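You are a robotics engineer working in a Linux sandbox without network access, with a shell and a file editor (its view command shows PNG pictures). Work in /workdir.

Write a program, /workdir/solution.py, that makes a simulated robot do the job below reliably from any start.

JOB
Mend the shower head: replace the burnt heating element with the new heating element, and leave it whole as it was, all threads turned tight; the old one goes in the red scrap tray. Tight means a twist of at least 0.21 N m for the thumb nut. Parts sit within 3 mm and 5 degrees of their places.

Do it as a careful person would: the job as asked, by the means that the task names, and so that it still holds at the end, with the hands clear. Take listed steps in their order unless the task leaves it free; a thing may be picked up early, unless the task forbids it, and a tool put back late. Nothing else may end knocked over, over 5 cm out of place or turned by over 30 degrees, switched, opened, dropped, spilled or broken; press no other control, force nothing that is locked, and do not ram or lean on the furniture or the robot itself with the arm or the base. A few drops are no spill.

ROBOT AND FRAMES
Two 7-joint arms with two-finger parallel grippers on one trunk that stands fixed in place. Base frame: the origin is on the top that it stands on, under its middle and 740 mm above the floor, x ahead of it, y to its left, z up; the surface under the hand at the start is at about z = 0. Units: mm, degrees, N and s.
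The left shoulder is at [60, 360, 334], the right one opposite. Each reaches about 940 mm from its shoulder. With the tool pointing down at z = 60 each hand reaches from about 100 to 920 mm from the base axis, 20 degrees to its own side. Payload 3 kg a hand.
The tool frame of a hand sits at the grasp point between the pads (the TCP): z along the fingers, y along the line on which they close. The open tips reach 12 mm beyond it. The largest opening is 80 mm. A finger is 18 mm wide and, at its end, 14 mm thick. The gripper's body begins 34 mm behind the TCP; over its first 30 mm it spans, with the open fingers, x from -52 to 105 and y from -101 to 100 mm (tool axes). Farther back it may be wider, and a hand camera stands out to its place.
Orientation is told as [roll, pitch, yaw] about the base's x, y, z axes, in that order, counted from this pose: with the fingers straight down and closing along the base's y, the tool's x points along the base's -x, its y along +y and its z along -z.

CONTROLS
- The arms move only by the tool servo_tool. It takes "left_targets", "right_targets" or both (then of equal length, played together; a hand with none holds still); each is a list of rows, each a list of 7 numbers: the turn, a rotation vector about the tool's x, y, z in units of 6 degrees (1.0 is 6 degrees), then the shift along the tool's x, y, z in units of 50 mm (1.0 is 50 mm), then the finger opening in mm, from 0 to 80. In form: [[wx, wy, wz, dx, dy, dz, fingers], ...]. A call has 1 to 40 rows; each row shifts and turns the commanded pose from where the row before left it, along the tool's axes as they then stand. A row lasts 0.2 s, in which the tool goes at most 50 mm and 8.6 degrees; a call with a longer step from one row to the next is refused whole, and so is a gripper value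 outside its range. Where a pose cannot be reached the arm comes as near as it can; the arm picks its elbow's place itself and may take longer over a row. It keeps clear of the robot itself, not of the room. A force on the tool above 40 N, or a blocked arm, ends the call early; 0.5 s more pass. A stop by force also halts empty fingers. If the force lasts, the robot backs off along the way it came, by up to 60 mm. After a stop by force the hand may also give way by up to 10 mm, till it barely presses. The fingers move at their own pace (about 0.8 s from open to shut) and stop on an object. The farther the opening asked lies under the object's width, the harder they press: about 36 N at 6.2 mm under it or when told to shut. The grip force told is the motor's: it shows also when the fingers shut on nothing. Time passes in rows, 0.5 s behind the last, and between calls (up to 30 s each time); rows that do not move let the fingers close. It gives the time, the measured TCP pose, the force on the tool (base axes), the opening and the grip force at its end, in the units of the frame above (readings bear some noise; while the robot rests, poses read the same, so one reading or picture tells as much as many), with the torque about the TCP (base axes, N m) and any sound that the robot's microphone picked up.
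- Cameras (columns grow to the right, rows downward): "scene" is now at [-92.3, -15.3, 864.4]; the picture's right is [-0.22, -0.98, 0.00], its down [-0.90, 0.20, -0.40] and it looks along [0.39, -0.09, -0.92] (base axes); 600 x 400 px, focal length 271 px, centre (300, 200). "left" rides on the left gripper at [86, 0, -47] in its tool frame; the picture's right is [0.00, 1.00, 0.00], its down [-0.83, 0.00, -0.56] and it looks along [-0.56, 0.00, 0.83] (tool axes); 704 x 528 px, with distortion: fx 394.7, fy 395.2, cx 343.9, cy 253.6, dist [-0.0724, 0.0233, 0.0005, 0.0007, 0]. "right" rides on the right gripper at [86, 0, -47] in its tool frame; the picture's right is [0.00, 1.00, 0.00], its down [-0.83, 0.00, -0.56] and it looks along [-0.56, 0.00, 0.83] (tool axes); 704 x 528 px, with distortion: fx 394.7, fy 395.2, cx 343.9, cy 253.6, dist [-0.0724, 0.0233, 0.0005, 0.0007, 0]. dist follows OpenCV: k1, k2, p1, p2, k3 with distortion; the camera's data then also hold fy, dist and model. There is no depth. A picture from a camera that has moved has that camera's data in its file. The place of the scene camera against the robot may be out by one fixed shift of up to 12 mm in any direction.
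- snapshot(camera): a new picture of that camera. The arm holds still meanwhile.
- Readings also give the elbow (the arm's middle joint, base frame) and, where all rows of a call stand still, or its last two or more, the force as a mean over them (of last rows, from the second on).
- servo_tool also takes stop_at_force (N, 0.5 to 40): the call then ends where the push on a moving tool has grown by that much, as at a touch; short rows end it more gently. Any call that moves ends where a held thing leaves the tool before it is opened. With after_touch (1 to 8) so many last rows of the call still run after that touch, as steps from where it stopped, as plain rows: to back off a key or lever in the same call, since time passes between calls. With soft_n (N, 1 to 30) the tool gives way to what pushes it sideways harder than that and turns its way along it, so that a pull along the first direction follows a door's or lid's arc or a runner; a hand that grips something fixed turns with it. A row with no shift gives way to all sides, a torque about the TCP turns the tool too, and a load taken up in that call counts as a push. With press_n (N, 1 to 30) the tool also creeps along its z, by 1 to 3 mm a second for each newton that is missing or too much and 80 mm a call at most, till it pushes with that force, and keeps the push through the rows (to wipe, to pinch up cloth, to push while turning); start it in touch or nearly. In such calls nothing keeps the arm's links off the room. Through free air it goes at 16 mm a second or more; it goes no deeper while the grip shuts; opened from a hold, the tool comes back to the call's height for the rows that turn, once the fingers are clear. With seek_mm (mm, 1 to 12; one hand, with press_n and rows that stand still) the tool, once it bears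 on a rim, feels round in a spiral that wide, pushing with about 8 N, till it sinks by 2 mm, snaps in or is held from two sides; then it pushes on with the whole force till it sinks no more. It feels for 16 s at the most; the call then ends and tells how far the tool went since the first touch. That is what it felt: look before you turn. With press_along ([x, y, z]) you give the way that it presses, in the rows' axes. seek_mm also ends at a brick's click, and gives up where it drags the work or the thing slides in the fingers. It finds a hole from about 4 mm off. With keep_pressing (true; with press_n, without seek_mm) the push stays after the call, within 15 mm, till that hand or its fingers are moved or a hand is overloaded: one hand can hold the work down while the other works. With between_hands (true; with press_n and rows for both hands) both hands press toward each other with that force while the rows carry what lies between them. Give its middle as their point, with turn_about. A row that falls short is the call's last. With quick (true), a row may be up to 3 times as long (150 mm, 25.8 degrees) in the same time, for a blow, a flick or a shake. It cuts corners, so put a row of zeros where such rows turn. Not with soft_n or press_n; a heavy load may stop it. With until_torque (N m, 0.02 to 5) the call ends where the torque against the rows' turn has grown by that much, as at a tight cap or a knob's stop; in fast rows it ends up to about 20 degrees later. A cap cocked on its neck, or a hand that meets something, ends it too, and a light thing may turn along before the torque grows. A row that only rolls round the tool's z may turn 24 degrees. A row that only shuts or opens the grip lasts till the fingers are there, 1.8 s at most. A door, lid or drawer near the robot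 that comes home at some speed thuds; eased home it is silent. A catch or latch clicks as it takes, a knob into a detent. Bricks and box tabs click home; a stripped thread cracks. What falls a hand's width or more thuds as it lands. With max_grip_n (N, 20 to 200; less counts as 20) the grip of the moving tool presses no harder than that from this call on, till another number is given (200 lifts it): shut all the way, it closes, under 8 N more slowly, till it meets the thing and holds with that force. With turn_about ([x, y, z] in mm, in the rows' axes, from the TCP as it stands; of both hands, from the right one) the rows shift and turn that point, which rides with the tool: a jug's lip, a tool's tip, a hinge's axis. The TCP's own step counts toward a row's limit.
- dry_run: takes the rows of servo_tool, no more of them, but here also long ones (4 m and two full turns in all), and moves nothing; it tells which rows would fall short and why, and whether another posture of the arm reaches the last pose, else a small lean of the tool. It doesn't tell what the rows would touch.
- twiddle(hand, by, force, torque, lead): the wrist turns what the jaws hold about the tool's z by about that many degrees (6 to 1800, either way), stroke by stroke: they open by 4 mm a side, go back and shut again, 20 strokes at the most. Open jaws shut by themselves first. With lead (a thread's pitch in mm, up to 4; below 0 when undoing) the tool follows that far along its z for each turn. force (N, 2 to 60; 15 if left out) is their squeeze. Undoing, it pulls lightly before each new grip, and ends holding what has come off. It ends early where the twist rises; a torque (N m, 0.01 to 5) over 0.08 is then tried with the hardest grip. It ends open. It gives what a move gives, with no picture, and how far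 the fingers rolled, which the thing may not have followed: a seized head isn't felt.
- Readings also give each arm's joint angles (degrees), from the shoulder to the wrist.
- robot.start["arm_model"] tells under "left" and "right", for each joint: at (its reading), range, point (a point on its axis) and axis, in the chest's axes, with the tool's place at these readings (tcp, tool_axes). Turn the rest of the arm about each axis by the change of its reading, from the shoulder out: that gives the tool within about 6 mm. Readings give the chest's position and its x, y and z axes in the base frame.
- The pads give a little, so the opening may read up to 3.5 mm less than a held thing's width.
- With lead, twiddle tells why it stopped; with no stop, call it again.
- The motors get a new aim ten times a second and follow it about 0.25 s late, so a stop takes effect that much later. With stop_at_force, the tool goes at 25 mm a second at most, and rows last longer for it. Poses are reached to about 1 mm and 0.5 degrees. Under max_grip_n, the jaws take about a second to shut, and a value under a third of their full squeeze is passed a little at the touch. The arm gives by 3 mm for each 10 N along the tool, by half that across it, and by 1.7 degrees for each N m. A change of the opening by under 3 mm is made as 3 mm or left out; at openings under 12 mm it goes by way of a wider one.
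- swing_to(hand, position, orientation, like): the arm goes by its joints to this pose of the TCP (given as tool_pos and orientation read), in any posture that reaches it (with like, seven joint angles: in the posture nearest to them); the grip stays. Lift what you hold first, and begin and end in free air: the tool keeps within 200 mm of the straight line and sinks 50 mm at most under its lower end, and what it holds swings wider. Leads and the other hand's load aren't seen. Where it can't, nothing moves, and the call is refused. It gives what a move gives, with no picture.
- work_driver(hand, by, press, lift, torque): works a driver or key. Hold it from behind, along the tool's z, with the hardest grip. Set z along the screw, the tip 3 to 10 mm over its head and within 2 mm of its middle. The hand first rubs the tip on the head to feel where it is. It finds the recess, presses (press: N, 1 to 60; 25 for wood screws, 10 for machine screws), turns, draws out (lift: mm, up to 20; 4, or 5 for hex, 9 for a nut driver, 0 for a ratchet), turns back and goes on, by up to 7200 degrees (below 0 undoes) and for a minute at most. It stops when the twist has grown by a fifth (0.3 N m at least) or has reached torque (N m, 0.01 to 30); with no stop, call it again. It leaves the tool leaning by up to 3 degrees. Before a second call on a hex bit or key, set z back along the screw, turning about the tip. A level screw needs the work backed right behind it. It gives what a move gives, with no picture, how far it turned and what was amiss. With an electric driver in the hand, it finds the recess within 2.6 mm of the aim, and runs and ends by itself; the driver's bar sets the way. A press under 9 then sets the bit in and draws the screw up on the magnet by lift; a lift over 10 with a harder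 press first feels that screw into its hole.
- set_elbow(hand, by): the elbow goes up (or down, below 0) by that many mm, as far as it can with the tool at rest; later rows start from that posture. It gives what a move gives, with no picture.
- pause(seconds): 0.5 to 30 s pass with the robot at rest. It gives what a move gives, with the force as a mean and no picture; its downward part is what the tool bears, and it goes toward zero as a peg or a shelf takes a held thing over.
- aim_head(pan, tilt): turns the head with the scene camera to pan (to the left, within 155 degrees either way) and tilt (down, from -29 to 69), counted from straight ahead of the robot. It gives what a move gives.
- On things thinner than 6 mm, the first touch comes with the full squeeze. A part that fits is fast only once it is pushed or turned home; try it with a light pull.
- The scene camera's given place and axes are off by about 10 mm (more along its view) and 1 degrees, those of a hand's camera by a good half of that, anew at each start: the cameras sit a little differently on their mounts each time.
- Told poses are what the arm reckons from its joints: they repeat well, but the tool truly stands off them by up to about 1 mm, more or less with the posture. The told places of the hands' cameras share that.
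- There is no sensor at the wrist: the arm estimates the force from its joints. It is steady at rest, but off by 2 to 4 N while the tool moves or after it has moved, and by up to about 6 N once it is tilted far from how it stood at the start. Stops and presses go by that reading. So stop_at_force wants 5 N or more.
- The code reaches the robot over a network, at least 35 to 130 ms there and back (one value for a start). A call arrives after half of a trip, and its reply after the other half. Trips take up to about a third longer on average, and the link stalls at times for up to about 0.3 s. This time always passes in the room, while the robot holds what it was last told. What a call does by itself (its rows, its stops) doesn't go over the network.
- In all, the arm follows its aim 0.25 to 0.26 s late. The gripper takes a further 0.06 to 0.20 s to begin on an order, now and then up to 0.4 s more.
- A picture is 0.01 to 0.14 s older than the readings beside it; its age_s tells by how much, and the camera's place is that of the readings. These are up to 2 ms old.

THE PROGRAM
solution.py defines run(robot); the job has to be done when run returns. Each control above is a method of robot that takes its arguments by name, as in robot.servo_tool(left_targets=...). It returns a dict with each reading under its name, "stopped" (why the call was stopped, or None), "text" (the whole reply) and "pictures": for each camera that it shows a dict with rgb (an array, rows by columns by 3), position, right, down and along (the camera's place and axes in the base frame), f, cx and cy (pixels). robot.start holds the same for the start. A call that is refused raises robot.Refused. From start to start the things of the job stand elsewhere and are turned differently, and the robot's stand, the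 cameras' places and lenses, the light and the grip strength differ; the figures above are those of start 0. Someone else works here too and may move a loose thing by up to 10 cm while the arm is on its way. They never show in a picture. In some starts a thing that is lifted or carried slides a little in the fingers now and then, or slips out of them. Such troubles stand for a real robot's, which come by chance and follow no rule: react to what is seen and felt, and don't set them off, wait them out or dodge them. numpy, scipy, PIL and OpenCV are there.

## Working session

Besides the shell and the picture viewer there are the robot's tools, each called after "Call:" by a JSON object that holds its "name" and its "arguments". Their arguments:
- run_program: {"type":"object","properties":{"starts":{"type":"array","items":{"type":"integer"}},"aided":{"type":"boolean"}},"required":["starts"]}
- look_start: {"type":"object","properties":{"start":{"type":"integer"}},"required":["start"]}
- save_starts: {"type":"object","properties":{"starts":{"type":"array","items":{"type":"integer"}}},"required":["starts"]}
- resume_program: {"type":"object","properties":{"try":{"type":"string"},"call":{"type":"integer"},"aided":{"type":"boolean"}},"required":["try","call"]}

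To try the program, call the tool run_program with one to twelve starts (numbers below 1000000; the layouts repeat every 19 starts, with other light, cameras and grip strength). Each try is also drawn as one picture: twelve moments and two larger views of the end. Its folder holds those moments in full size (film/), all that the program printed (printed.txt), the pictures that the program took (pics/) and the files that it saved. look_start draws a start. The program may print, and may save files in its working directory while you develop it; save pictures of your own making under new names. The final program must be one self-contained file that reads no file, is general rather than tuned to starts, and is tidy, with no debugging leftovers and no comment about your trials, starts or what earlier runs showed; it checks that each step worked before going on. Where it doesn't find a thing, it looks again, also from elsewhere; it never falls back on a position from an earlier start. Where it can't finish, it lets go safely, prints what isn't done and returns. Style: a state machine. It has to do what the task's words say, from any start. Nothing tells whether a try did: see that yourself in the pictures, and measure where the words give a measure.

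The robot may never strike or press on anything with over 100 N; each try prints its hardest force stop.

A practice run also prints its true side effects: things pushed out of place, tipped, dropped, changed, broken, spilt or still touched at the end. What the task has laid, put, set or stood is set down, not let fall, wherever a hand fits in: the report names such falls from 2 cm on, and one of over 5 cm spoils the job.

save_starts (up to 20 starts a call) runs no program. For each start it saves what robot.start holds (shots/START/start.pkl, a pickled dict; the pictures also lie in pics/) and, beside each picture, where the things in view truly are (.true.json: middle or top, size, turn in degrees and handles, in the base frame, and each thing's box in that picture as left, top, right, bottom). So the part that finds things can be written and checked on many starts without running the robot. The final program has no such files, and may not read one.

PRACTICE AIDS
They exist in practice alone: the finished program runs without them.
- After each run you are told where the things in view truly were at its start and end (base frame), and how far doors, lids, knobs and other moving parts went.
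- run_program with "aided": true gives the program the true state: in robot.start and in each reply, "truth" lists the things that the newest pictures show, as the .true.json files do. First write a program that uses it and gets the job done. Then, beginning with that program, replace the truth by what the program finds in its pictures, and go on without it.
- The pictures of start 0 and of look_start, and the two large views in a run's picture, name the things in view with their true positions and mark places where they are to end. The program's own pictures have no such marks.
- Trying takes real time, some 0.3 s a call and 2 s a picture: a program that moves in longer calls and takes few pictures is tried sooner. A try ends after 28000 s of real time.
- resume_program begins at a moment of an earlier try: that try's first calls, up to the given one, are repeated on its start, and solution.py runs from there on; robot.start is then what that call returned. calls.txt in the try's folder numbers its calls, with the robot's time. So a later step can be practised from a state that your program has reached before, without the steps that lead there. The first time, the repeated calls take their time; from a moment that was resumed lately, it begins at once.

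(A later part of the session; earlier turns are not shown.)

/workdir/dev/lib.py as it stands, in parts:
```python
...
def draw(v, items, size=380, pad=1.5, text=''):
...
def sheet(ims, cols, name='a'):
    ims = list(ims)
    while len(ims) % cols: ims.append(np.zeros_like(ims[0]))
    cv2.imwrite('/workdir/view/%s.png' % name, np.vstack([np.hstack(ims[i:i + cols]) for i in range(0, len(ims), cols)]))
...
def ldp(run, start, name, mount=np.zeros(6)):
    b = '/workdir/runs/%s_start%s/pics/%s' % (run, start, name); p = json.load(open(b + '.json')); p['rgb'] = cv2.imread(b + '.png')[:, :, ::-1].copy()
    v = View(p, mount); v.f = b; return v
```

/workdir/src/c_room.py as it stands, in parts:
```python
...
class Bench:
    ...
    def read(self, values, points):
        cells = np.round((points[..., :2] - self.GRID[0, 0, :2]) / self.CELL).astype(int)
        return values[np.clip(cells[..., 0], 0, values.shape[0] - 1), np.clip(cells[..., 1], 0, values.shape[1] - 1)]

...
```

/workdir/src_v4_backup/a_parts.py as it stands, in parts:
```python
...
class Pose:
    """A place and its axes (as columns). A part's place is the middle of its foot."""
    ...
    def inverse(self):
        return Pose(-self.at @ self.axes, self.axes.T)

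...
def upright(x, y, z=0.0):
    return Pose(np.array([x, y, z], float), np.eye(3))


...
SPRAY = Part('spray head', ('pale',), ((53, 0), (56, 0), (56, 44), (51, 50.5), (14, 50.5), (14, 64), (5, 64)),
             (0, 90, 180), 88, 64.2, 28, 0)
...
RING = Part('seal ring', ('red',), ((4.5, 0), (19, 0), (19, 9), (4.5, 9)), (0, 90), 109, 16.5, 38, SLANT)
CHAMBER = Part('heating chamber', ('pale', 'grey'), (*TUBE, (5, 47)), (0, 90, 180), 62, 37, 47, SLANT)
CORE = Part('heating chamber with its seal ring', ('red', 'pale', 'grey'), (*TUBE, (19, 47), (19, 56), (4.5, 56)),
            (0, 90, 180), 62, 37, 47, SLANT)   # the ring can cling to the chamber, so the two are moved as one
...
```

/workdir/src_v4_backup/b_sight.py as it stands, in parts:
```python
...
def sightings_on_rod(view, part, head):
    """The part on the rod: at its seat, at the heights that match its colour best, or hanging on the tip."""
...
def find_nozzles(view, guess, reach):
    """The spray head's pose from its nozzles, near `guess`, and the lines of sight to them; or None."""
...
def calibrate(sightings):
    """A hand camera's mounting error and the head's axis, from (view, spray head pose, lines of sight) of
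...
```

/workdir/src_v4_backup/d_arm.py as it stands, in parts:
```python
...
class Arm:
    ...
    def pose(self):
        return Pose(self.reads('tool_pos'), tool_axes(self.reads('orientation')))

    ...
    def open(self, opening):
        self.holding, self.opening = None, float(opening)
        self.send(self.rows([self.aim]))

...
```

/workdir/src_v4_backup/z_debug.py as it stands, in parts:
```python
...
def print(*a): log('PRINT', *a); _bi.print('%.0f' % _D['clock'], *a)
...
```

Call:
{"name": "run_program", "arguments": {"starts": [165,166,167,168,169,170,171,172,173,174,175,176]}}

```text
start 165: the program ran to its end; ended at 846 s after 446 calls; force stops 0; side effects: none; picture: runs/094_start165/film.png
truly, at the start (base frame, mm): heating element middle [384.0, 290.0, 21.0], turned -13.0 degrees; spray head middle [270.0, -10.0, 120.0], turned -90.0 degrees; thumb nut middle [270.0, -10.0, 158.0], turned -90.0 degrees; end cap middle [270.0, -10.0, 175.0], turned -90.0 degrees; scrap top [320.0, -310.0, 4.0], turned -90.0 degrees; washer tin middle [640.0, 450.0, 159.0], turned -90.0 degrees; putty tin middle [640.0, -530.0, 146.0], turned -90.0 degrees; shower leaflet middle [560.0, -9.0, 133.0], turned -92.0 degrees; red scrap tray middle [320.0, -310.0, 14.0], turned -90.0 degrees
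truly, at the end (base frame, mm): spray head middle [269.0, -10.0, 120.0], turned -91.0 degrees; thumb nut middle [270.0, -10.0, 158.0], turned -10.0 degrees; end cap middle [270.0, -10.0, 175.0], turned -81.0 degrees; burnt heating element middle [316.0, -308.0, 25.0], turned -146.0 degrees; scrap top [320.0, -310.0, 4.0], turned -90.0 degrees
burnt heating element: it slipped out of the fingers
thumb nut: it slipped out of the fingers
The shower head is mended, and the burnt element lies in the scrap tray.

start 166: the program ran to its end; ended at 851 s after 434 calls; force stops 0; side effects: none; picture: runs/094_start166/film.png
truly, at the start (base frame, mm): heating element middle [144.0, -50.0, 21.0], turned 17.0 degrees; spray head middle [270.0, -10.0, 120.0], turned -90.0 degrees; thumb nut middle [270.0, -10.0, 158.0], turned -90.0 degrees; end cap middle [270.0, -10.0, 175.0], turned -90.0 degrees; scrap top [320.0, -310.0, 4.0], turned -90.0 degrees; putty tin middle [640.0, -530.0, 146.0], turned -90.0 degrees; shower leaflet middle [598.0, -4.0, 133.0], turned -93.0 degrees; washer tin middle [640.0, 450.0, 159.0], turned -90.0 degrees; red scrap tray middle [320.0, -310.0, 14.0], turned -90.0 degrees
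truly, at the end (base frame, mm): spray head middle [270.0, -11.0, 120.0], turned -82.0 degrees; thumb nut middle [270.0, -10.0, 158.0], turned 111.0 degrees; end cap middle [270.0, -10.0, 175.0], turned -75.0 degrees; burnt heating element middle [313.0, -303.0, 25.0], turned -138.0 degrees; scrap top [320.0, -310.0, 4.0], turned -90.0 degrees
end cap: it slipped out of the fingers
The shower head is mended, and the burnt element lies in the scrap tray.

start 167: the program ran to its end; ended at 764 s after 392 calls; force stops 0; side effects: none; picture: runs/094_start167/film.png
truly, at the start (base frame, mm): heating element middle [137.0, 157.0, 21.0], turned -158.0 degrees; spray head middle [270.0, -110.0, 120.0], turned -90.0 degrees; thumb nut middle [270.0, -110.0, 158.0], turned -90.0 degrees; end cap middle [270.0, -110.0, 175.0], turned -90.0 degrees; scrap top [320.0, -410.0, 4.0], turned -90.0 degrees; shower leaflet middle [549.0, -91.0, 133.0], turned -93.0 degrees; washer tin middle [640.0, 350.0, 159.0], turned -90.0 degrees; red scrap tray middle [320.0, -410.0, 14.0], turned -90.0 degrees; putty tin middle [640.0, -630.0, 146.0], turned -90.0 degrees
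truly, at the end (base frame, mm): spray head middle [271.0, -110.0, 120.0], turned -88.0 degrees; thumb nut middle [270.0, -110.0, 158.0], turned 2.0 degrees; end cap middle [270.0, -110.0, 175.0], turned -89.0 degrees; burnt heating element middle [312.0, -409.0, 25.0], turned -151.0 degrees; scrap top [320.0, -410.0, 4.0], turned -90.0 degrees
The shower head is mended, and the burnt element lies in the scrap tray.

start 168: the program ran to its end; ended at 784 s after 408 calls; force stops 0; side effects: none; picture: runs/094_start168/film.png
truly, at the start (base frame, mm): heating element middle [296.0, 148.0, 21.0], turned 115.0 degrees; spray head middle [220.0, -10.0, 120.0], turned -90.0 degrees; thumb nut middle [220.0, -10.0, 158.0], turned -90.0 degrees; end cap middle [220.0, -10.0, 175.0], turned -90.0 degrees; scrap top [270.0, -310.0, 4.0], turned -90.0 degrees; putty tin middle [590.0, -530.0, 146.0], turned -90.0 degrees; shower leaflet middle [575.0, -5.0, 133.0], turned -86.0 degrees; washer tin middle [590.0, 450.0, 159.0], turned -90.0 degrees; red scrap tray middle [270.0, -310.0, 14.0], turned -90.0 degrees
truly, at the end (base frame, mm): spray head middle [220.0, -10.0, 120.0], turned -89.0 degrees; thumb nut middle [220.0, -10.0, 158.0], turned 10.0 degrees; end cap middle [220.0, -10.0, 175.0], turned -86.0 degrees; burnt heating element middle [266.0, -307.0, 25.0], turned 5.0 degrees; scrap top [270.0, -310.0, 4.0], turned -90.0 degrees; washer tin middle [590.0, 450.0, 159.0], turned -90.0 degrees
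The shower head is mended, and the burnt element lies in the scrap tray.

start 169: the program ran to its end; ended at 754 s after 398 calls; force stops 0; side effects: none; picture: runs/094_start169/film.png
truly, at the start (base frame, mm): heating element middle [190.0, 199.0, 21.0], turned 161.0 degrees; spray head middle [270.0, 40.0, 120.0], turned -90.0 degrees; thumb nut middle [270.0, 40.0, 158.0], turned -90.0 degrees; end cap middle [270.0, 40.0, 175.0], turned -90.0 degrees; scrap top [320.0, -260.0, 4.0], turned -90.0 degrees; washer tin middle [640.0, 500.0, 159.0], turned -90.0 degrees; shower leaflet middle [563.0, 42.0, 133.0], turned -92.0 degrees; putty tin middle [640.0, -480.0, 146.0], turned -90.0 degrees
truly, at the end (base frame, mm): spray head middle [271.0, 40.0, 120.0], turned -90.0 degrees; thumb nut middle [270.0, 40.0, 158.0], turned 101.0 degrees; end cap middle [270.0, 40.0, 175.0], turned -65.0 degrees; burnt heating element middle [307.0, -254.0, 25.0], turned -133.0 degrees; scrap top [320.0, -260.0, 4.0], turned -90.0 degrees
The shower head is mended, and the burnt element lies in the scrap tray.

start 170: the program ran to its end; ended at 825 s after 425 calls; force stops 0; side effects: none; picture: runs/094_start170/film.png
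truly, at the start (base frame, mm): heating element middle [205.0, 195.0, 21.0], turned -19.0 degrees; spray head middle [270.0, -10.0, 120.0], turned -90.0 degrees; thumb nut middle [270.0, -10.0, 158.0], turned -90.0 degrees; end cap middle [270.0, -10.0, 175.0], turned -90.0 degrees; scrap top [320.0, -310.0, 4.0], turned -90.0 degrees; putty tin middle [640.0, -530.0, 146.0], turned -90.0 degrees; shower leaflet middle [556.0, 8.0, 133.0], turned -85.0 degrees; washer tin middle [640.0, 450.0, 159.0], turned -90.0 degrees
truly, at the end (base frame, mm): spray head middle [271.0, -10.0, 120.0], turned -89.0 degrees; thumb nut middle [270.0, -10.0, 158.0], turned 83.0 degrees; end cap middle [270.0, -10.0, 175.0], turned -89.0 degrees; burnt heating element middle [314.0, -302.0, 25.0], turned -136.0 degrees; scrap top [320.0, -310.0, 4.0], turned -90.0 degrees
thumb nut: the fingers shut to 0 mm
The shower head is mended, and the burnt element lies in the scrap tray.

start 171: the program ran to its end; ended at 784 s after 444 calls; force stops 0; side effects: none; picture: runs/094_start171/film.png
truly, at the start (base frame, mm): heating element middle [227.0, 206.0, 21.0], turned -1.0 degrees; spray head middle [270.0, 40.0, 120.0], turned -90.0 degrees; thumb nut middle [270.0, 40.0, 158.0], turned -90.0 degrees; end cap middle [270.0, 40.0, 175.0], turned -90.0 degrees; scrap top [320.0, -260.0, 4.0], turned -90.0 degrees; washer tin middle [640.0, 500.0, 159.0], turned -90.0 degrees; shower leaflet middle [619.0, 53.0, 133.0], turned -92.0 degrees; putty tin middle [640.0, -480.0, 146.0], turned -90.0 degrees
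truly, at the end (base frame, mm): spray head middle [270.0, 40.0, 120.0], turned -89.0 degrees; thumb nut middle [270.0, 40.0, 158.0], turned 103.0 degrees; end cap middle [270.0, 40.0, 175.0], turned -95.0 degrees; burnt heating element middle [315.0, -262.0, 25.0], turned -132.0 degrees; scrap top [320.0, -260.0, 4.0], turned -90.0 degrees
The shower head is mended, and the burnt element lies in the scrap tray.

start 172: the program ran to its end; ended at 816 s after 445 calls; force stops 0; side effects: none; picture: runs/094_start172/film.png
truly, at the start (base frame, mm): heating element middle [209.0, 197.0, 21.0], turned 29.0 degrees; spray head middle [270.0, 90.0, 120.0], turned -90.0 degrees; thumb nut middle [270.0, 90.0, 158.0], turned -90.0 degrees; end cap middle [270.0, 90.0, 175.0], turned -90.0 degrees; scrap top [320.0, -210.0, 4.0], turned -90.0 degrees; washer tin middle [640.0, 550.0, 159.0], turned -90.0 degrees; putty tin middle [640.0, -430.0, 146.0], turned -90.0 degrees; shower leaflet middle [610.0, 81.0, 133.0], turned -100.0 degrees; grease tin middle [640.0, 680.0, 139.0], turned -90.0 degrees
truly, at the end (base frame, mm): filter screen middle [270.0, 90.0, 126.0], turned -90.0 degrees; spray head middle [270.0, 90.0, 120.0], turned -92.0 degrees; thumb nut middle [270.0, 90.0, 158.0], turned 3.0 degrees; end cap middle [270.0, 90.0, 175.0], turned -53.0 degrees; burnt heating element middle [316.0, -216.0, 25.0], turned -128.0 degrees; scrap top [320.0, -210.0, 4.0], turned -90.0 degrees
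The shower head is mended, and the burnt element lies in the scrap tray.

start 173: the program ran to its end; ended at 832 s after 419 calls; force stops 0; side effects: none; picture: runs/094_start173/film.png
truly, at the start (base frame, mm): heating element middle [328.0, 359.0, 21.0], turned -144.0 degrees; spray head middle [220.0, 40.0, 120.0], turned -90.0 degrees; thumb nut middle [220.0, 40.0, 158.0], turned -90.0 degrees; end cap middle [220.0, 40.0, 175.0], turned -90.0 degrees; scrap top [270.0, -260.0, 4.0], turned -90.0 degrees; shower leaflet middle [501.0, 31.0, 133.0], turned -88.0 degrees; putty tin middle [590.0, -480.0, 146.0], turned -90.0 degrees; washer tin middle [590.0, 500.0, 159.0], turned -90.0 degrees
truly, at the end (base frame, mm): spray head middle [220.0, 40.0, 120.0], turned -86.0 degrees; thumb nut middle [220.0, 40.0, 158.0], turned 10.0 degrees; end cap middle [220.0, 40.0, 175.0], turned -88.0 degrees; burnt heating element middle [270.0, -258.0, 25.0], turned -131.0 degrees; scrap top [270.0, -260.0, 4.0], turned -90.0 degrees
The shower head is mended, and the burnt element lies in the scrap tray.

start 174: the program ran to its end; ended at 824 s after 430 calls; force stops 0; side effects: none; picture: runs/094_start174/film.png
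truly, at the start (base frame, mm): heating element middle [384.0, 307.0, 21.0], turned 61.0 degrees; spray head middle [220.0, 40.0, 120.0], turned -90.0 degrees; thumb nut middle [220.0, 40.0, 158.0], turned -90.0 degrees; end cap middle [220.0, 40.0, 175.0], turned -90.0 degrees; scrap top [270.0, -260.0, 4.0], turned -90.0 degrees; washer tin middle [590.0, 500.0, 159.0], turned -90.0 degrees; shower leaflet middle [517.0, 11.0, 133.0], turned -84.0 degrees; grease tin middle [590.0, 630.0, 139.0], turned -90.0 degrees; putty tin middle [590.0, -480.0, 146.0], turned -90.0 degrees
truly, at the end (base frame, mm): spray head middle [220.0, 40.0, 120.0], turned -86.0 degrees; thumb nut middle [220.0, 40.0, 158.0], turned -19.0 degrees; end cap middle [220.0, 40.0, 175.0], turned -88.0 degrees; burnt heating element middle [263.0, -255.0, 25.0], turned -131.0 degrees; scrap top [270.0, -260.0, 4.0], turned -90.0 degrees
spray head: it slipped out of the fingers
spray head: the fingers shut to 0 mm
The shower head is mended, and the burnt element lies in the scrap tray.

start 175: the program ran to its end; ended at 788 s after 446 calls; force stops 0; side effects: none; picture: runs/094_start175/film.png
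truly, at the start (base frame, mm): heating element middle [170.0, 170.0, 21.0], turned 4.0 degrees; spray head middle [270.0, 40.0, 120.0], turned -90.0 degrees; thumb nut middle [270.0, 40.0, 158.0], turned -90.0 degrees; end cap middle [270.0, 40.0, 175.0], turned -90.0 degrees; scrap top [320.0, -260.0, 4.0], turned -90.0 degrees; shower leaflet middle [596.0, 24.0, 133.0], turned -79.0 degrees; putty tin middle [640.0, -480.0, 146.0], turned -90.0 degrees; washer tin middle [640.0, 500.0, 159.0], turned -90.0 degrees; red scrap tray middle [320.0, -260.0, 14.0], turned -90.0 degrees
truly, at the end (base frame, mm): spray head middle [270.0, 39.0, 120.0], turned -81.0 degrees; thumb nut middle [270.0, 40.0, 158.0], turned 177.0 degrees; end cap middle [270.0, 40.0, 175.0], turned -100.0 degrees; burnt heating element middle [312.0, -257.0, 25.0], turned -133.0 degrees; scrap top [320.0, -260.0, 4.0], turned -90.0 degrees
spray head: the fingers shut to 0 mm
The shower head is mended, and the burnt element lies in the scrap tray.

start 176: the program ran to its end; ended at 806 s after 425 calls; force stops 0; side effects: none; picture: runs/094_start176/film.png
truly, at the start (base frame, mm): heating element middle [302.0, 185.0, 21.0], turned -169.0 degrees; spray head middle [220.0, 40.0, 120.0], turned -90.0 degrees; thumb nut middle [220.0, 40.0, 158.0], turned -90.0 degrees; end cap middle [220.0, 40.0, 175.0], turned -90.0 degrees; scrap top [270.0, -260.0, 4.0], turned -90.0 degrees; shower leaflet middle [537.0, 51.0, 133.0], turned -92.0 degrees; washer tin middle [590.0, 500.0, 159.0], turned -90.0 degrees; putty tin middle [590.0, -480.0, 146.0], turned -90.0 degrees
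truly, at the end (base frame, mm): spray head middle [220.0, 40.0, 120.0], turned -86.0 degrees; thumb nut middle [220.0, 40.0, 158.0], turned -10.0 degrees; end cap middle [220.0, 40.0, 175.0], turned -85.0 degrees; burnt heating element middle [258.0, -263.0, 25.0], turned -9.0 degrees; scrap top [270.0, -260.0, 4.0], turned -90.0 degrees
burnt heating element: it slipped out of the fingers
The shower head is mended, and the burnt element lies in the scrap tray.
```

```bash
cd /workdir; cp solution.py dev/final_v3.py; python dev/inner.py 094 165:270,-10 166:270,-10 167:270,-110 168:220,-10 169:270,40 170:270,-10 171:270,40 172:270,90 173:220,40 174:220,40 175:270,40 176:220,40 | cut -c1-220; ls runs/094_start165; cat runs/094_start165/*.txt | grep -v "servo_tool\|dry_run\|snapshot\|swing_to" | head -20
```

```text
165 [('288_left', 98), ('315_right', 99), ('339_left', 138), ('361_right', 153), ('459_right', 167), ('488_left', 181)]
166 [('285_right', 97), ('313_right', 98), ('340_right', 137), ('362_left', 153), ('446_left', 168), ('475_right', 181)]
167 [('262_right', 98), ('286_right', 99), ('307_left', 139), ('332_left', 153), ('406_left', 169), ('432_left', 181)]
168 [('267_left', 98), ('290_left', 100), ('311_right', 137), ('336_left', 154), ('422_left', 168), ('448_left', 181)]
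169 [('263_right', 97), ('296_left', 100), ('317_left', 139), ('342_left', 153), ('416_left', 167), ('437_left', 181)]
170 [('270_right', 98), ('300_right', 98), ('324_left', 139), ('346_left', 151), ('445_left', 166), ('467_left', 178)]
171 [('257_right', 97), ('284_left', 100), ('306_right', 138), ('328_left', 154), ('460_left', 167), ('487_left', 181)]
172 [('321_left', 100), ('344_left', 100), ('365_left', 138), ('389_right', 153), ('462_right', 166), ('488_right', 177)]
173 [('275_left', 98), ('298_left', 100), ('326_right', 138), ('348_left', 152), ('434_right', 166), ('460_right', 177)]
174 [('271_right', 97), ('295_left', 100), ('316_right', 138), ('359_left', 154), ('443_right', 167), ('471_right', 180)]
175 [('287_right', 98), ('314_left', 100), ('339_left', 139), ('384_left', 153), ('463_left', 168), ('486_left', 181)]
176 [('289_left', 100), ('316_left', 100), ('340_right', 137), ('362_left', 153), ('444_left', 167), ('467_right', 180)]
calls.txt
film
film.png
pics
printed.txt
solution.py
1 1.1 s aim_head
burnt heating element: it slipped out of the fingers
thumb nut: it slipped out of the fingers
The shower head is mended, and the burnt element lies in the scrap tray.
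```

View /workdir/view/a.png

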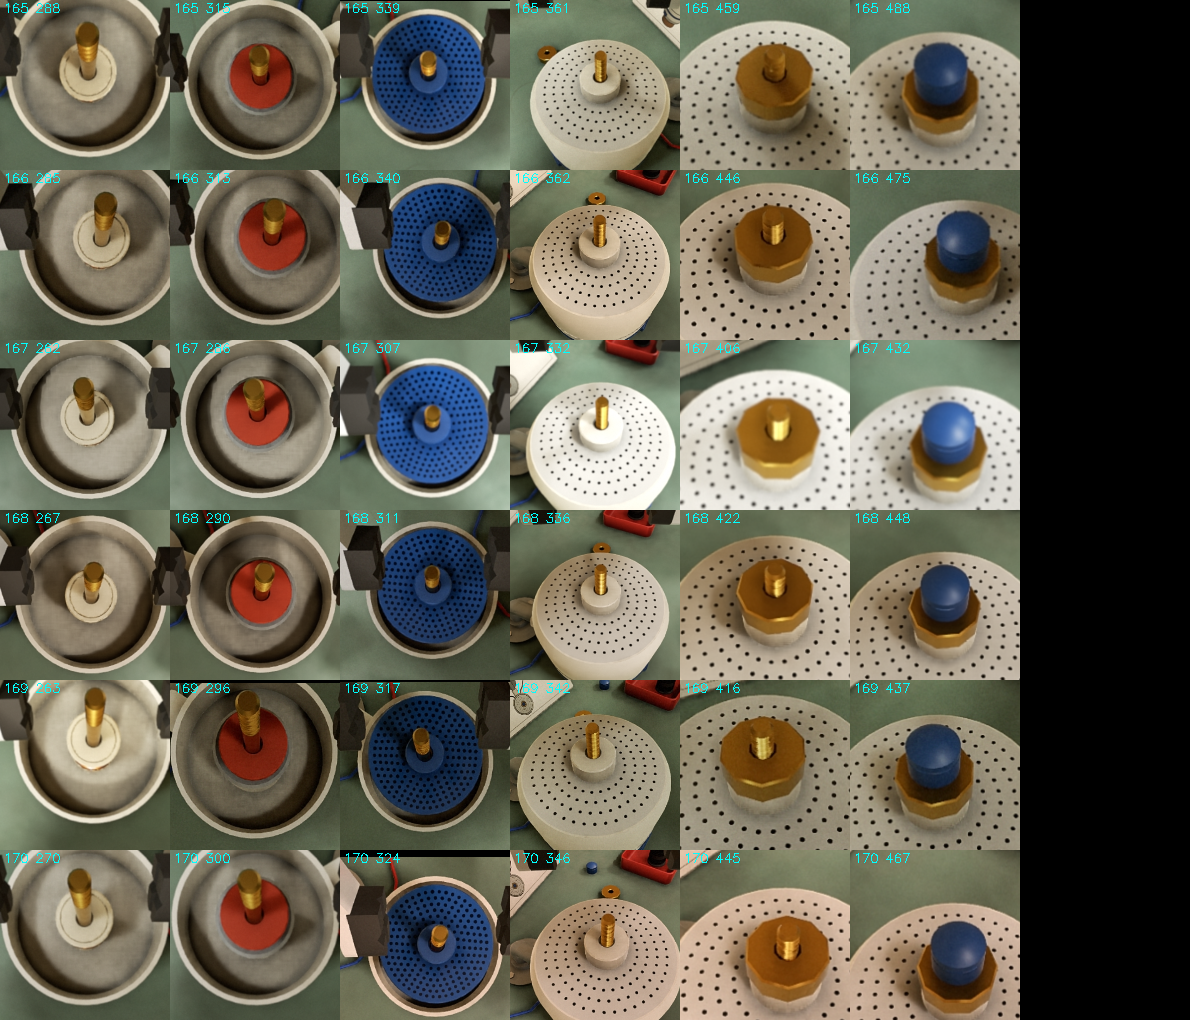

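View /workdir/view/b.png

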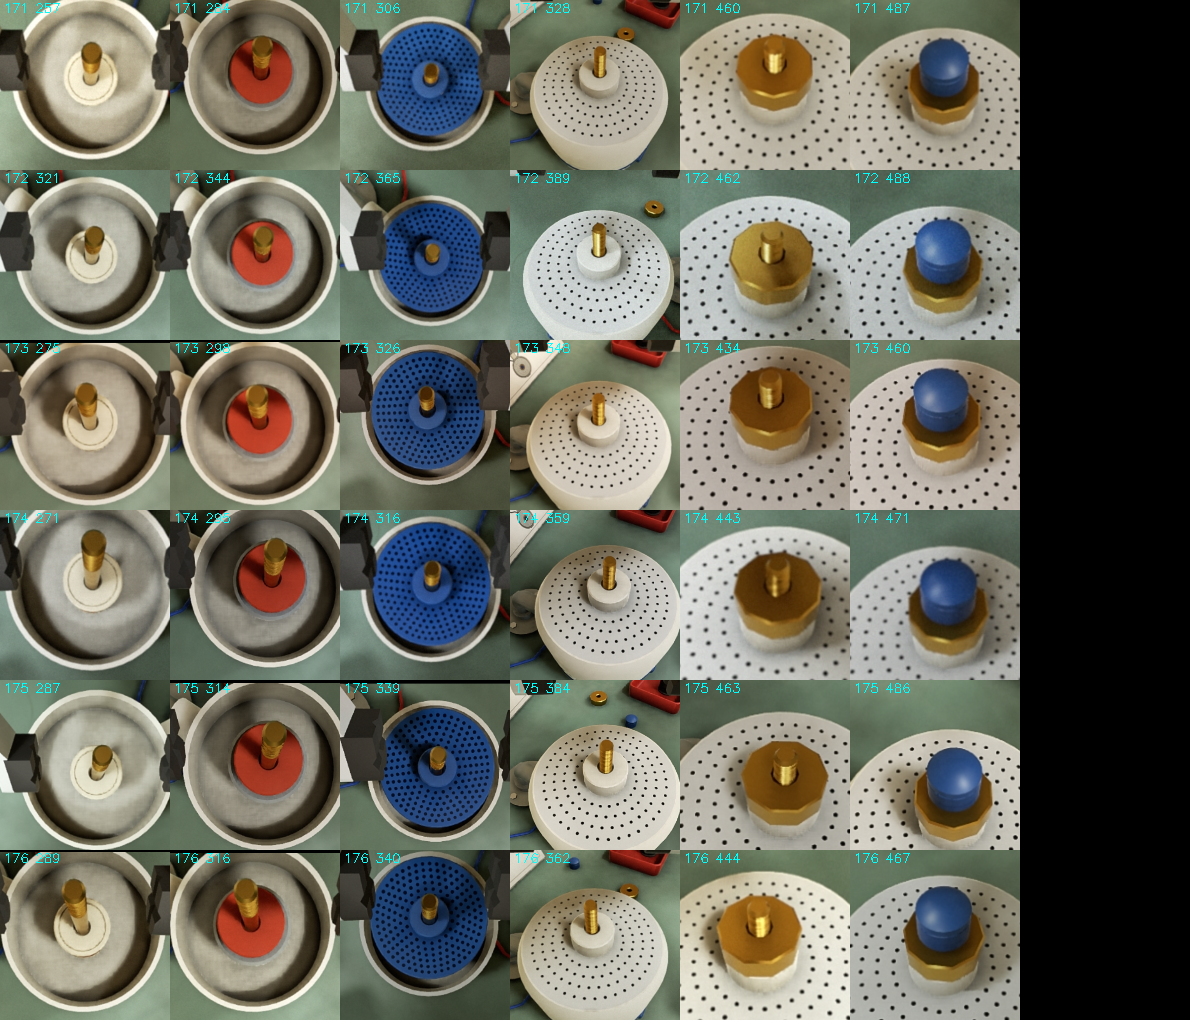

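Call:
{"name": "run_program", "arguments": {"starts": [177,178,179,180,181,182,183]}}

```text
start 177: the program ran to its end; ended at 761 s after 402 calls; force stops 0; side effects: none; picture: runs/095_start177/film.png
truly, at the start (base frame, mm): heating element middle [250.0, -211.0, 21.0], turned -38.0 degrees; spray head middle [270.0, -110.0, 120.0], turned -90.0 degrees; thumb nut middle [270.0, -110.0, 158.0], turned -90.0 degrees; end cap middle [270.0, -110.0, 175.0], turned -90.0 degrees; scrap top [320.0, -410.0, 4.0], turned -90.0 degrees; shower leaflet middle [585.0, -109.0, 133.0], turned -83.0 degrees; red scrap tray middle [320.0, -410.0, 14.0], turned -90.0 degrees; putty tin middle [640.0, -630.0, 146.0], turned -90.0 degrees
truly, at the end (base frame, mm): spray head middle [270.0, -111.0, 120.0], turned -89.0 degrees; thumb nut middle [270.0, -110.0, 158.0], turned 3.0 degrees; end cap middle [270.0, -110.0, 175.0], turned -90.0 degrees; burnt heating element middle [304.0, -406.0, 25.0], turned -150.0 degrees; scrap top [320.0, -410.0, 4.0], turned -90.0 degrees
The shower head is mended, and the burnt element lies in the scrap tray.

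start 178: the program ran to its end; ended at 759 s after 432 calls; force stops 0; side effects: none; picture: runs/095_start178/film.png
truly, at the start (base frame, mm): heating element middle [84.0, 168.0, 21.0], turned 29.0 degrees; spray head middle [270.0, 90.0, 120.0], turned -90.0 degrees; thumb nut middle [270.0, 90.0, 158.0], turned -90.0 degrees; end cap middle [270.0, 90.0, 175.0], turned -90.0 degrees; scrap top [320.0, -210.0, 4.0], turned -90.0 degrees; washer tin middle [640.0, 550.0, 159.0], turned -90.0 degrees; shower leaflet middle [543.0, 102.0, 133.0], turned -97.0 degrees; putty tin middle [640.0, -430.0, 146.0], turned -90.0 degrees
truly, at the end (base frame, mm): filter screen middle [270.0, 91.0, 126.0], turned -89.0 degrees; spray head middle [270.0, 90.0, 120.0], turned -93.0 degrees; thumb nut middle [270.0, 90.0, 158.0], turned -2.0 degrees; end cap middle [270.0, 90.0, 175.0], turned -87.0 degrees; burnt heating element middle [316.0, -202.0, 25.0], turned -114.0 degrees; scrap top [320.0, -210.0, 4.0], turned -90.0 degrees
The shower head is mended, and the burnt element lies in the scrap tray.

start 179: the program ran to its end; ended at 751 s after 405 calls; force stops 0; side effects: none; picture: runs/095_start179/film.png
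truly, at the start (base frame, mm): heating element middle [428.0, 202.0, 21.0], turned 119.0 degrees; spray head middle [270.0, -60.0, 120.0], turned -90.0 degrees; thumb nut middle [270.0, -60.0, 158.0], turned -90.0 degrees; end cap middle [270.0, -60.0, 175.0], turned -90.0 degrees; scrap top [320.0, -360.0, 4.0], turned -90.0 degrees; washer tin middle [640.0, 400.0, 159.0], turned -90.0 degrees; red scrap tray middle [320.0, -360.0, 14.0], turned -90.0 degrees; putty tin middle [640.0, -580.0, 146.0], turned -90.0 degrees; shower leaflet middle [573.0, -92.0, 133.0], turned -91.0 degrees
truly, at the end (base frame, mm): filter screen middle [269.0, -60.0, 126.0], turned -85.0 degrees; spray head middle [270.0, -60.0, 120.0], turned -103.0 degrees; thumb nut middle [270.0, -60.0, 158.0], turned -36.0 degrees; end cap middle [270.0, -60.0, 175.0], turned -91.0 degrees; burnt heating element middle [311.0, -358.0, 25.0], turned -157.0 degrees; scrap top [320.0, -360.0, 4.0], turned -90.0 degrees
The shower head is mended, and the burnt element lies in the scrap tray.

start 180: the program ran to its end; ended at 1671 s after 1084 calls; force stops 0; side effects: none; picture: runs/095_start180/film.png
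truly, at the start (base frame, mm): heating element middle [319.0, 299.0, 21.0], turned 25.0 degrees; spray head middle [220.0, 40.0, 120.0], turned -90.0 degrees; thumb nut middle [220.0, 40.0, 158.0], turned -90.0 degrees; end cap middle [220.0, 40.0, 175.0], turned -90.0 degrees; scrap top [270.0, -260.0, 4.0], turned -90.0 degrees; washer tin middle [590.0, 500.0, 159.0], turned -90.0 degrees; shower leaflet middle [529.0, 11.0, 133.0], turned -92.0 degrees; putty tin middle [590.0, -480.0, 146.0], turned -90.0 degrees
truly, at the end (base frame, mm): heating element middle [319.0, 299.0, 21.0], turned 25.0 degrees; heating chamber middle [221.0, 40.0, 86.0], turned -90.0 degrees; seal ring middle [221.0, 40.0, 114.0], turned -90.0 degrees; filter screen middle [211.0, 221.0, 8.0], turned -158.0 degrees; spray head middle [111.0, -159.0, 32.0], turned -107.0 degrees; thumb nut middle [349.0, 180.0, 6.0], turned -50.0 degrees; end cap middle [349.0, -200.0, 9.0], turned -43.0 degrees; burnt heating element middle [220.0, 40.0, 83.0], turned -90.0 degrees; scrap top [270.0, -260.0, 4.0], turned -90.0 degrees
The end cap has been moved.
heating chamber with its seal ring: the fingers met something on the way down
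heating chamber with its seal ring: it is not where it was
heating chamber with its seal ring: it is not where it was
heating chamber with its seal ring: it is not where it was
heating chamber with its seal ring: it is not where it was
heating chamber with its seal ring: it is not where it was
heating chamber with its seal ring: it is not where it was
heating chamber with its seal ring: it is not where it was
heating chamber with its seal ring: it is not where it was
heating chamber with its seal ring: it is not where it was
heating chamber with its seal ring: it is not where it was
the heating chamber with its seal ring does not go to its place
Given up: the heating chamber with its seal ring does not go to its place.
Not done: the burnt element is still in the shower head.
Not in the head: new heating element, heating chamber with its seal ring, filter screen, spray head, thumb nut, end cap

start 181: the program ran to its end; ended at 751 s after 393 calls; force stops 0; side effects: none; picture: runs/095_start181/film.png
truly, at the start (base frame, mm): heating element middle [333.0, 197.0, 21.0], turned -104.0 degrees; spray head middle [270.0, 40.0, 120.0], turned -90.0 degrees; thumb nut middle [270.0, 40.0, 158.0], turned -90.0 degrees; end cap middle [270.0, 40.0, 175.0], turned -90.0 degrees; scrap top [320.0, -260.0, 4.0], turned -90.0 degrees; shower leaflet middle [608.0, 37.0, 133.0], turned -84.0 degrees; putty tin middle [640.0, -480.0, 146.0], turned -90.0 degrees; washer tin middle [640.0, 500.0, 159.0], turned -90.0 degrees
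truly, at the end (base frame, mm): spray head middle [271.0, 40.0, 120.0], turned -80.0 degrees; thumb nut middle [270.0, 40.0, 158.0], turned 92.0 degrees; end cap middle [270.0, 40.0, 175.0], turned -100.0 degrees; burnt heating element middle [313.0, -255.0, 25.0], turned -132.0 degrees; scrap top [320.0, -260.0, 4.0], turned -90.0 degrees
The shower head is mended, and the burnt element lies in the scrap tray.

start 182: the program ran to its end; ended at 895 s after 478 calls; force stops 0; side effects: none; picture: runs/095_start182/film.png
truly, at the start (base frame, mm): heating element middle [84.0, 156.0, 21.0], turned -111.0 degrees; spray head middle [220.0, 140.0, 120.0], turned -90.0 degrees; thumb nut middle [220.0, 140.0, 158.0], turned -90.0 degrees; end cap middle [220.0, 140.0, 175.0], turned -90.0 degrees; scrap top [270.0, -160.0, 4.0], turned -90.0 degrees; washer tin middle [590.0, 600.0, 159.0], turned -90.0 degrees; shower leaflet middle [501.0, 130.0, 133.0], turned -97.0 degrees; grease tin middle [590.0, 730.0, 139.0], turned -90.0 degrees
truly, at the end (base frame, mm): spray head middle [219.0, 140.0, 120.0], turned -87.0 degrees; thumb nut middle [220.0, 140.0, 158.0], turned -16.0 degrees; end cap middle [220.0, 140.0, 175.0], turned -89.0 degrees; burnt heating element middle [260.0, -162.0, 25.0], turned -98.0 degrees; scrap top [270.0, -160.0, 4.0], turned -90.0 degrees; putty tin middle [590.0, -380.0, 146.0], turned -90.0 degrees
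The shower head is mended, and the burnt element lies in the scrap tray.

start 183: the program ran to its end; ended at 848 s after 447 calls; force stops 0; side effects: none; picture: runs/095_start183/film.png
truly, at the start (base frame, mm): heating element middle [96.0, 147.0, 21.0], turned -9.0 degrees; spray head middle [270.0, -210.0, 120.0], turned -90.0 degrees; thumb nut middle [270.0, -210.0, 158.0], turned -90.0 degrees; end cap middle [270.0, -210.0, 175.0], turned -90.0 degrees; scrap top [320.0, -510.0, 4.0], turned -90.0 degrees; shower leaflet middle [590.0, -189.0, 133.0], turned -100.0 degrees; washer tin middle [640.0, 250.0, 159.0], turned -90.0 degrees; red scrap tray middle [320.0, -510.0, 14.0], turned -90.0 degrees
truly, at the end (base frame, mm): spray head middle [270.0, -210.0, 120.0], turned -85.0 degrees; thumb nut middle [270.0, -210.0, 158.0], turned -2.0 degrees; end cap middle [270.0, -210.0, 175.0], turned -91.0 degrees; burnt heating element middle [322.0, -507.0, 25.0], turned -154.0 degrees; scrap top [320.0, -510.0, 4.0], turned -90.0 degrees
spray head: the fingers met something on the way down
The shower head is mended, and the burnt element lies in the scrap tray.
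```

```bash
cd /workdir; ls runs/095_start180/pics/*.png | xargs -n1 basename | sed 's/.png//' | tr '\n' ' ' | cut -c1-1500; echo; sed -n '160,215p' runs/095_start180/calls.txt | tr '\n' ';' | sed 's/servo_tool/S/g; s/dry_run/D/g; s/ s / /g'
```

```text
000_left 000_right 000_scene 009_scene 013_left 016_left 020_left 023_left 027_left 030_left 038_right 041_right 045_right 048_right 053_scene 087_left 094_scene 095_scene 098_right 1000_left 1007_right 1016_left 1022_right 1025_right 1031_left 1034_left 1037_left 1043_left 1049_scene 1050_scene 1053_right 1060_right 1066_left 1072_right 1080_right 1087_left 1090_left 1097_right 1106_left 1112_right 1115_right 1121_left 1124_left 1127_left 1133_left 1139_scene 181_right 187_scene 203_left 209_scene 225_right 231_scene 241_scene 242_scene 245_right 251_left 259_right 262_right 270_right 278_left 281_left 289_right 297_left 303_right 306_right 313_left 316_left 319_left 326_left 332_scene 333_scene 336_right 343_right 349_left 356_right 364_right 372_left 375_left 382_right 390_left 397_right 400_right 406_left 409_left 412_left 419_left 425_scene 426_scene 429_right 436_right 442_left 449_right 457_right 464_left 467_left 475_right 483_left 489_right 492_right 498_left 502_left 505_left 511_left 517_scene 518_scene 521_right 527_left 534_right 537_right 546_right 553_left 556_left 563_right 571_left 578_right 581_right 587_left 590_left 593_left 599_left 605_scene 606_scene 609_right 616_right 622_left 628_right 636_right 644_left 647_left 654_right 662_left 668_right 671_right 678_left 681_left 684_left 690_left 696_scene 697_scene 700_right 706_left 709_left 716_right 724_right 731_left 735_left 742_right 750_left 756_right 759_right 765_left 768_left 771_left 778_left 784_s

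160 265.1 D;161 269.4 S;162 273.4 S;163 275.3 S;164 276.6 S;165 278.4 S;166 280.5 S;167 283.0 S;168 291.6 S;169 293.1 S;170 295.9 S;171 296.9 S;172 298.8 S;173 298.9 snapshot;174 299.6 D;175 301.0 S;176 301.2 D;177 306.0 S;178 306.9 swing_to;179 307.1 snapshot;180 308.4 D;181 313.1 S;182 317.2 S;183 319.0 S;184 320.3 S;185 322.1 S;186 324.0 S;187 327.0 S;188 335.7 S;189 337.1 S;190 339.8 S;191 340.9 S;192 342.8 S;193 342.9 snapshot;194 343.2 D;195 344.9 S;196 345.0 D;197 350.1 S;198 351.1 swing_to;199 351.2 snapshot;200 352.1 D;201 356.8 S;202 360.8 S;203 361.8 S;204 362.1 D;205 363.8 S;206 364.0 D;207 367.6 S;208 368.4 swing_to;209 368.6 snapshot;210 368.9 snapshot;211 369.3 D;212 373.4 S;213 373.6 snapshot;214 375.7 D;215 379.6 S;
```

View /workdir/runs/095_start180/film.png

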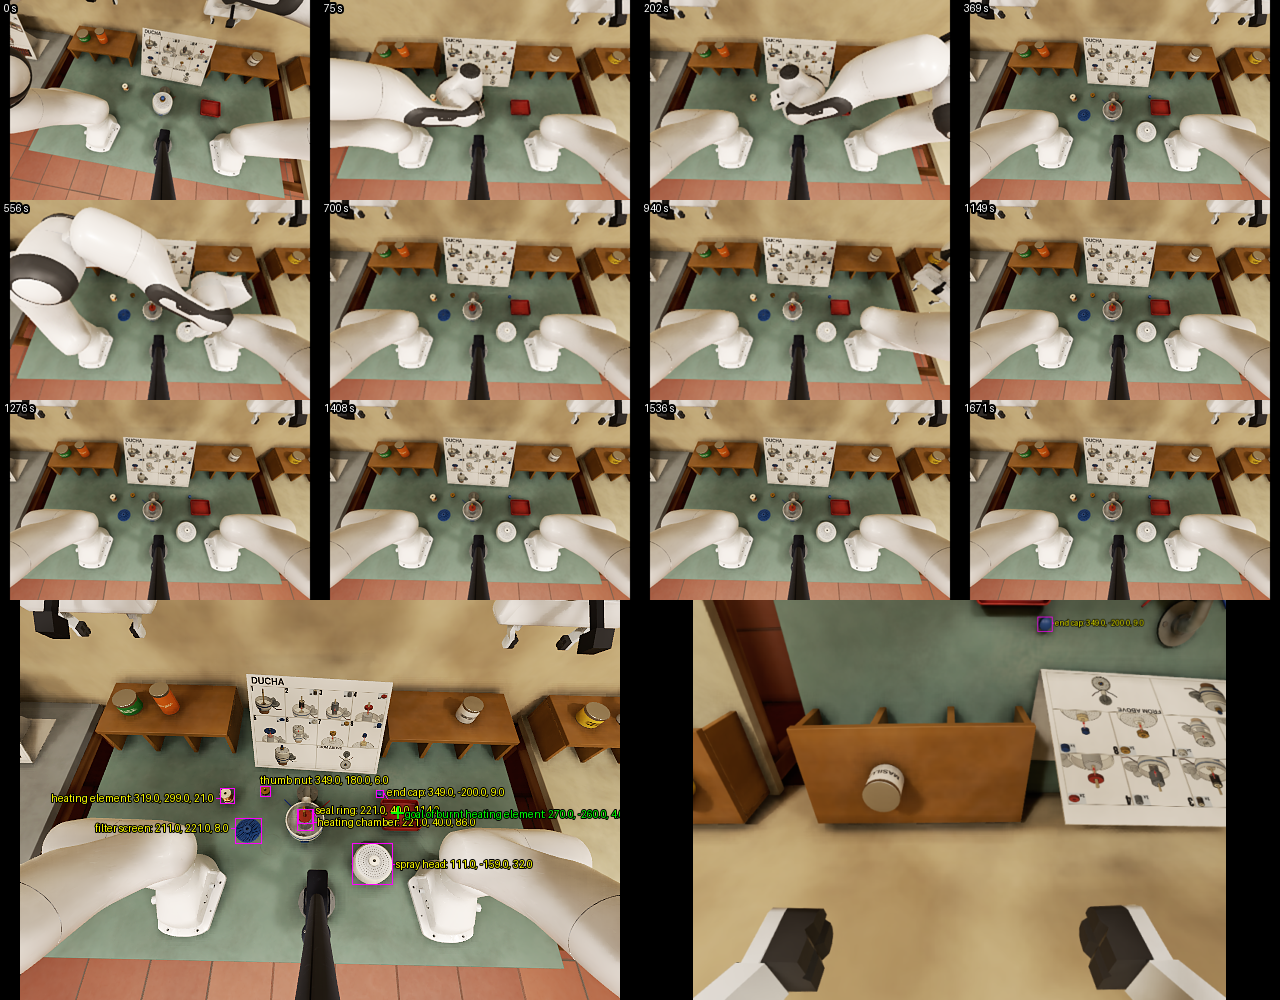

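```bash
cd /workdir; cat > dev/t13.py <<'E'
exec(open('/workdir/dev/st.py').read())
run,start='095',180
guess=upright(220,40,SPRAY.seat); M={}; H={}
for side,names in (('left',['013','016','020','023','027','030']),('right',['038','041','045','048'])):
    S=[]
    for n in names:
        v=ldp(run,start,n+'_'+side); f=find_nozzles(v,guess,20); print(side,n,bool(f),end='; ')
        if f: S.append((v,*f))
    M[side],H[side]=calibrate(S); print(M[side],H[side])
pickle.dump((M,H),open('/tmp/mh.pk','wb'))
cam=Pose(np.array([86.,0,-47]),Rotation.from_matrix(np.array([[0,1,0],[-.83,0,-.56],[-.56,0,.83]]).T).as_matrix())
ims=[]
for f in sorted(glob.glob('/workdir/runs/095_start180/pics/[2-5]??_*.png')):
    n=os.path.basename(f)[:-4]
    if 'scene' in n or int(n[:3])<240: continue
    side=n.split('_')[1]; v=ldp(run,start,n,M[side]); t=v.told@cam.inverse()
    if math.dist(t.at[:2],(220,40))>30: continue
    ss=list(sightings_on_rod(v,CORE,H[side])); b=max(ss,key=lambda s:s.score)
    c=max(sightings_on_rod(v,CHAMBER,H[side]),key=lambda s:s.score); r=max(sightings_on_rod(v,RING,H[side]),key=lambda s:s.score)
    print(n,t.at,'core seated %.2f'%ss[0].score,ss[0].pose.at,'best %.2f'%b.score,'chamber %.2f ring %.2f'%(c.score,r.score))
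    ims.append(draw(v,[(CORE,ss[0].pose)],300,2.2,n))
sheet(ims[:8],4)
E
python dev/t13.py
```

```text
left 013 True; left 016 False; left 020 False; left 023 True; left 027 True; left 030 True; [-0.5  -9.39 11.15 22.16  7.06 22.96] [213.12  39.81   0.  ]
right 038 True; right 041 True; right 045 True; right 048 True; [-0.96  0.19  0.53 -0.67 -3.05  6.56] [220.12  39.08   0.  ]
245_right [216.99  36.5  250.77] core seated 0.88 [220.57  38.96  61.61] best 0.88 chamber 0.48 ring 0.99
262_right [216.83  35.02 249.8 ] core seated 0.84 [220.64  38.78  61.78] best 0.84 chamber 0.47 ring 0.98
326_left [220.7   37.51 174.25] core seated 0.59 [213.72  37.14  62.44] best 0.59 chamber 0.32 ring 0.87
336_right [221.24  38.9  250.4 ] core seated 0.84 [220.99  38.93  61.43] best 0.84 chamber 0.48 ring 0.96
356_right [217.2   35.52 249.78] core seated 0.89 [220.43  38.43  61.98] best 0.89 chamber 0.50 ring 0.98
419_left [221.05  36.97 174.27] core seated 0.64 [213.97  36.55  62.18] best 0.64 chamber 0.26 ring 0.80
429_right [220.72  38.11 250.27] core seated 0.85 [220.85  38.95  61.58] best 0.85 chamber 0.47 ring 0.98
449_right [217.2   35.75 249.95] core seated 0.83 [220.52  39.1   61.7 ] best 0.83 chamber 0.45 ring 0.96
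511_left [221.16  38.21 173.55] core seated 0.50 [215.07  36.95  62.  ] best 0.50 chamber 0.13 ring 0.82
521_right [221.06  38.37 250.1 ] core seated 0.87 [220.83  39.01  61.6 ] best 0.87 chamber 0.48 ring 0.99
537_right [216.78  35.47 249.83] core seated 0.85 [220.57  38.39  61.96] best 0.85 chamber 0.43 ring 0.96
599_left [221.31  38.   174.68] core seated 0.46 [215.97  36.97  61.83] best 0.46 chamber 0.19 ring 0.76
```

```bash
cd /workdir; cat > dev/t14.py <<'E'
exec(open('/workdir/dev/st.py').read())
run,start='095',180
guess=upright(220,40,SPRAY.seat); ims=[]
for n in ['013','016','020','023','027','030']:
    v=ldp(run,start,n+'_left'); f=find_nozzles(v,guess,20)
    t=n+(' %s lean %.1f n %d'%(f[0].at.round(),f[0].lean,len(f[1])) if f else ' none'); print(t)
    ims.append(draw(v,[(SPRAY,f[0] if f else guess)],400,1.3,t))
sheet(ims,3)
E
python dev/t14.py
```

```text
013 [239.  35. 103.] lean 0.7 n 101
016 none
020 none
023 [210.  23. 103.] lean 0.5 n 116
027 [202.  41. 102.] lean 0.5 n 114
030 [232.  49. 105.] lean 15.5 n 55
```

View /workdir/view/a.png

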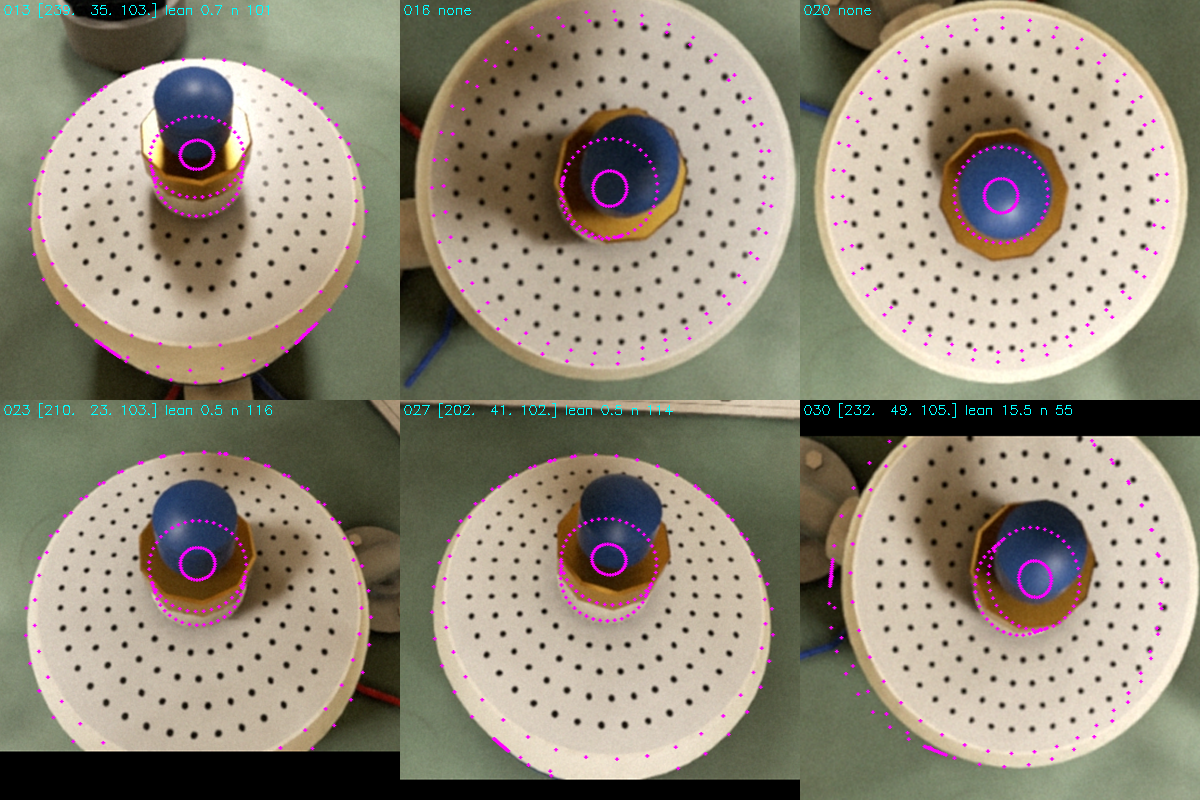

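```bash
cd /workdir; cat > dev/t15.py <<'E'
exec(open('/workdir/dev/st.py').read())
import re
R={}
for d in sorted(glob.glob('/workdir/runs/0[5-9]*_start*')):
    if not os.path.exists(d+'/log.txt'): continue
    for l in open(d+'/log.txt'):
        if '  cal ' in l:
            x=[float(a) for a in re.findall(r'-?\d+\.?\d*',l.split('cal')[1])]
            if len(x)==21: R[int(d.split('start')[1])]=x
X=np.array(list(R.values())); print(len(X))
M=np.vstack([X[:,3:9],X[:,12:18]]); print('mount sd',M.std(0),'max',np.abs(M).max(0))
print('along sorted',np.sort(M[:,5])[[0,1,2,3,4,-5,-4,-3,-2,-1]])
E=X[:,:2]-X[:,9:11]; print('rough sd',E.std(0),'max',np.abs(E).max(0))
D=np.linalg.norm(X[:,9:11]-X[:,18:20],axis=1); print('left-right',np.percentile(D,[50,90,99,100]))
E
python dev/t15.py; ls -d runs/*/pics | wc -l; ls runs/094_start165/pics/*.png | head -16 | xargs -n1 basename | tr '\n' ' '
```

```text
96
mount sd [0.35 0.33 0.33 3.47 3.3  7.34] max [ 0.94  0.85  0.95  9.91  9.49 21.17]
along sorted [-21.17 -15.19 -13.08 -12.45 -12.44  15.53  15.7   16.27  16.59  16.6 ]
rough sd [13.25 11.75] max [30.6 33.4]
left-right [0.58 1.1  1.43 2.02]
291
000_left.png 000_right.png 000_scene.png 009_scene.png 013_left.png 016_left.png 020_left.png 023_left.png 031_right.png 034_right.png 038_right.png 041_right.png 046_scene.png 065_left.png 072_scene.png 154_right.png 
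```

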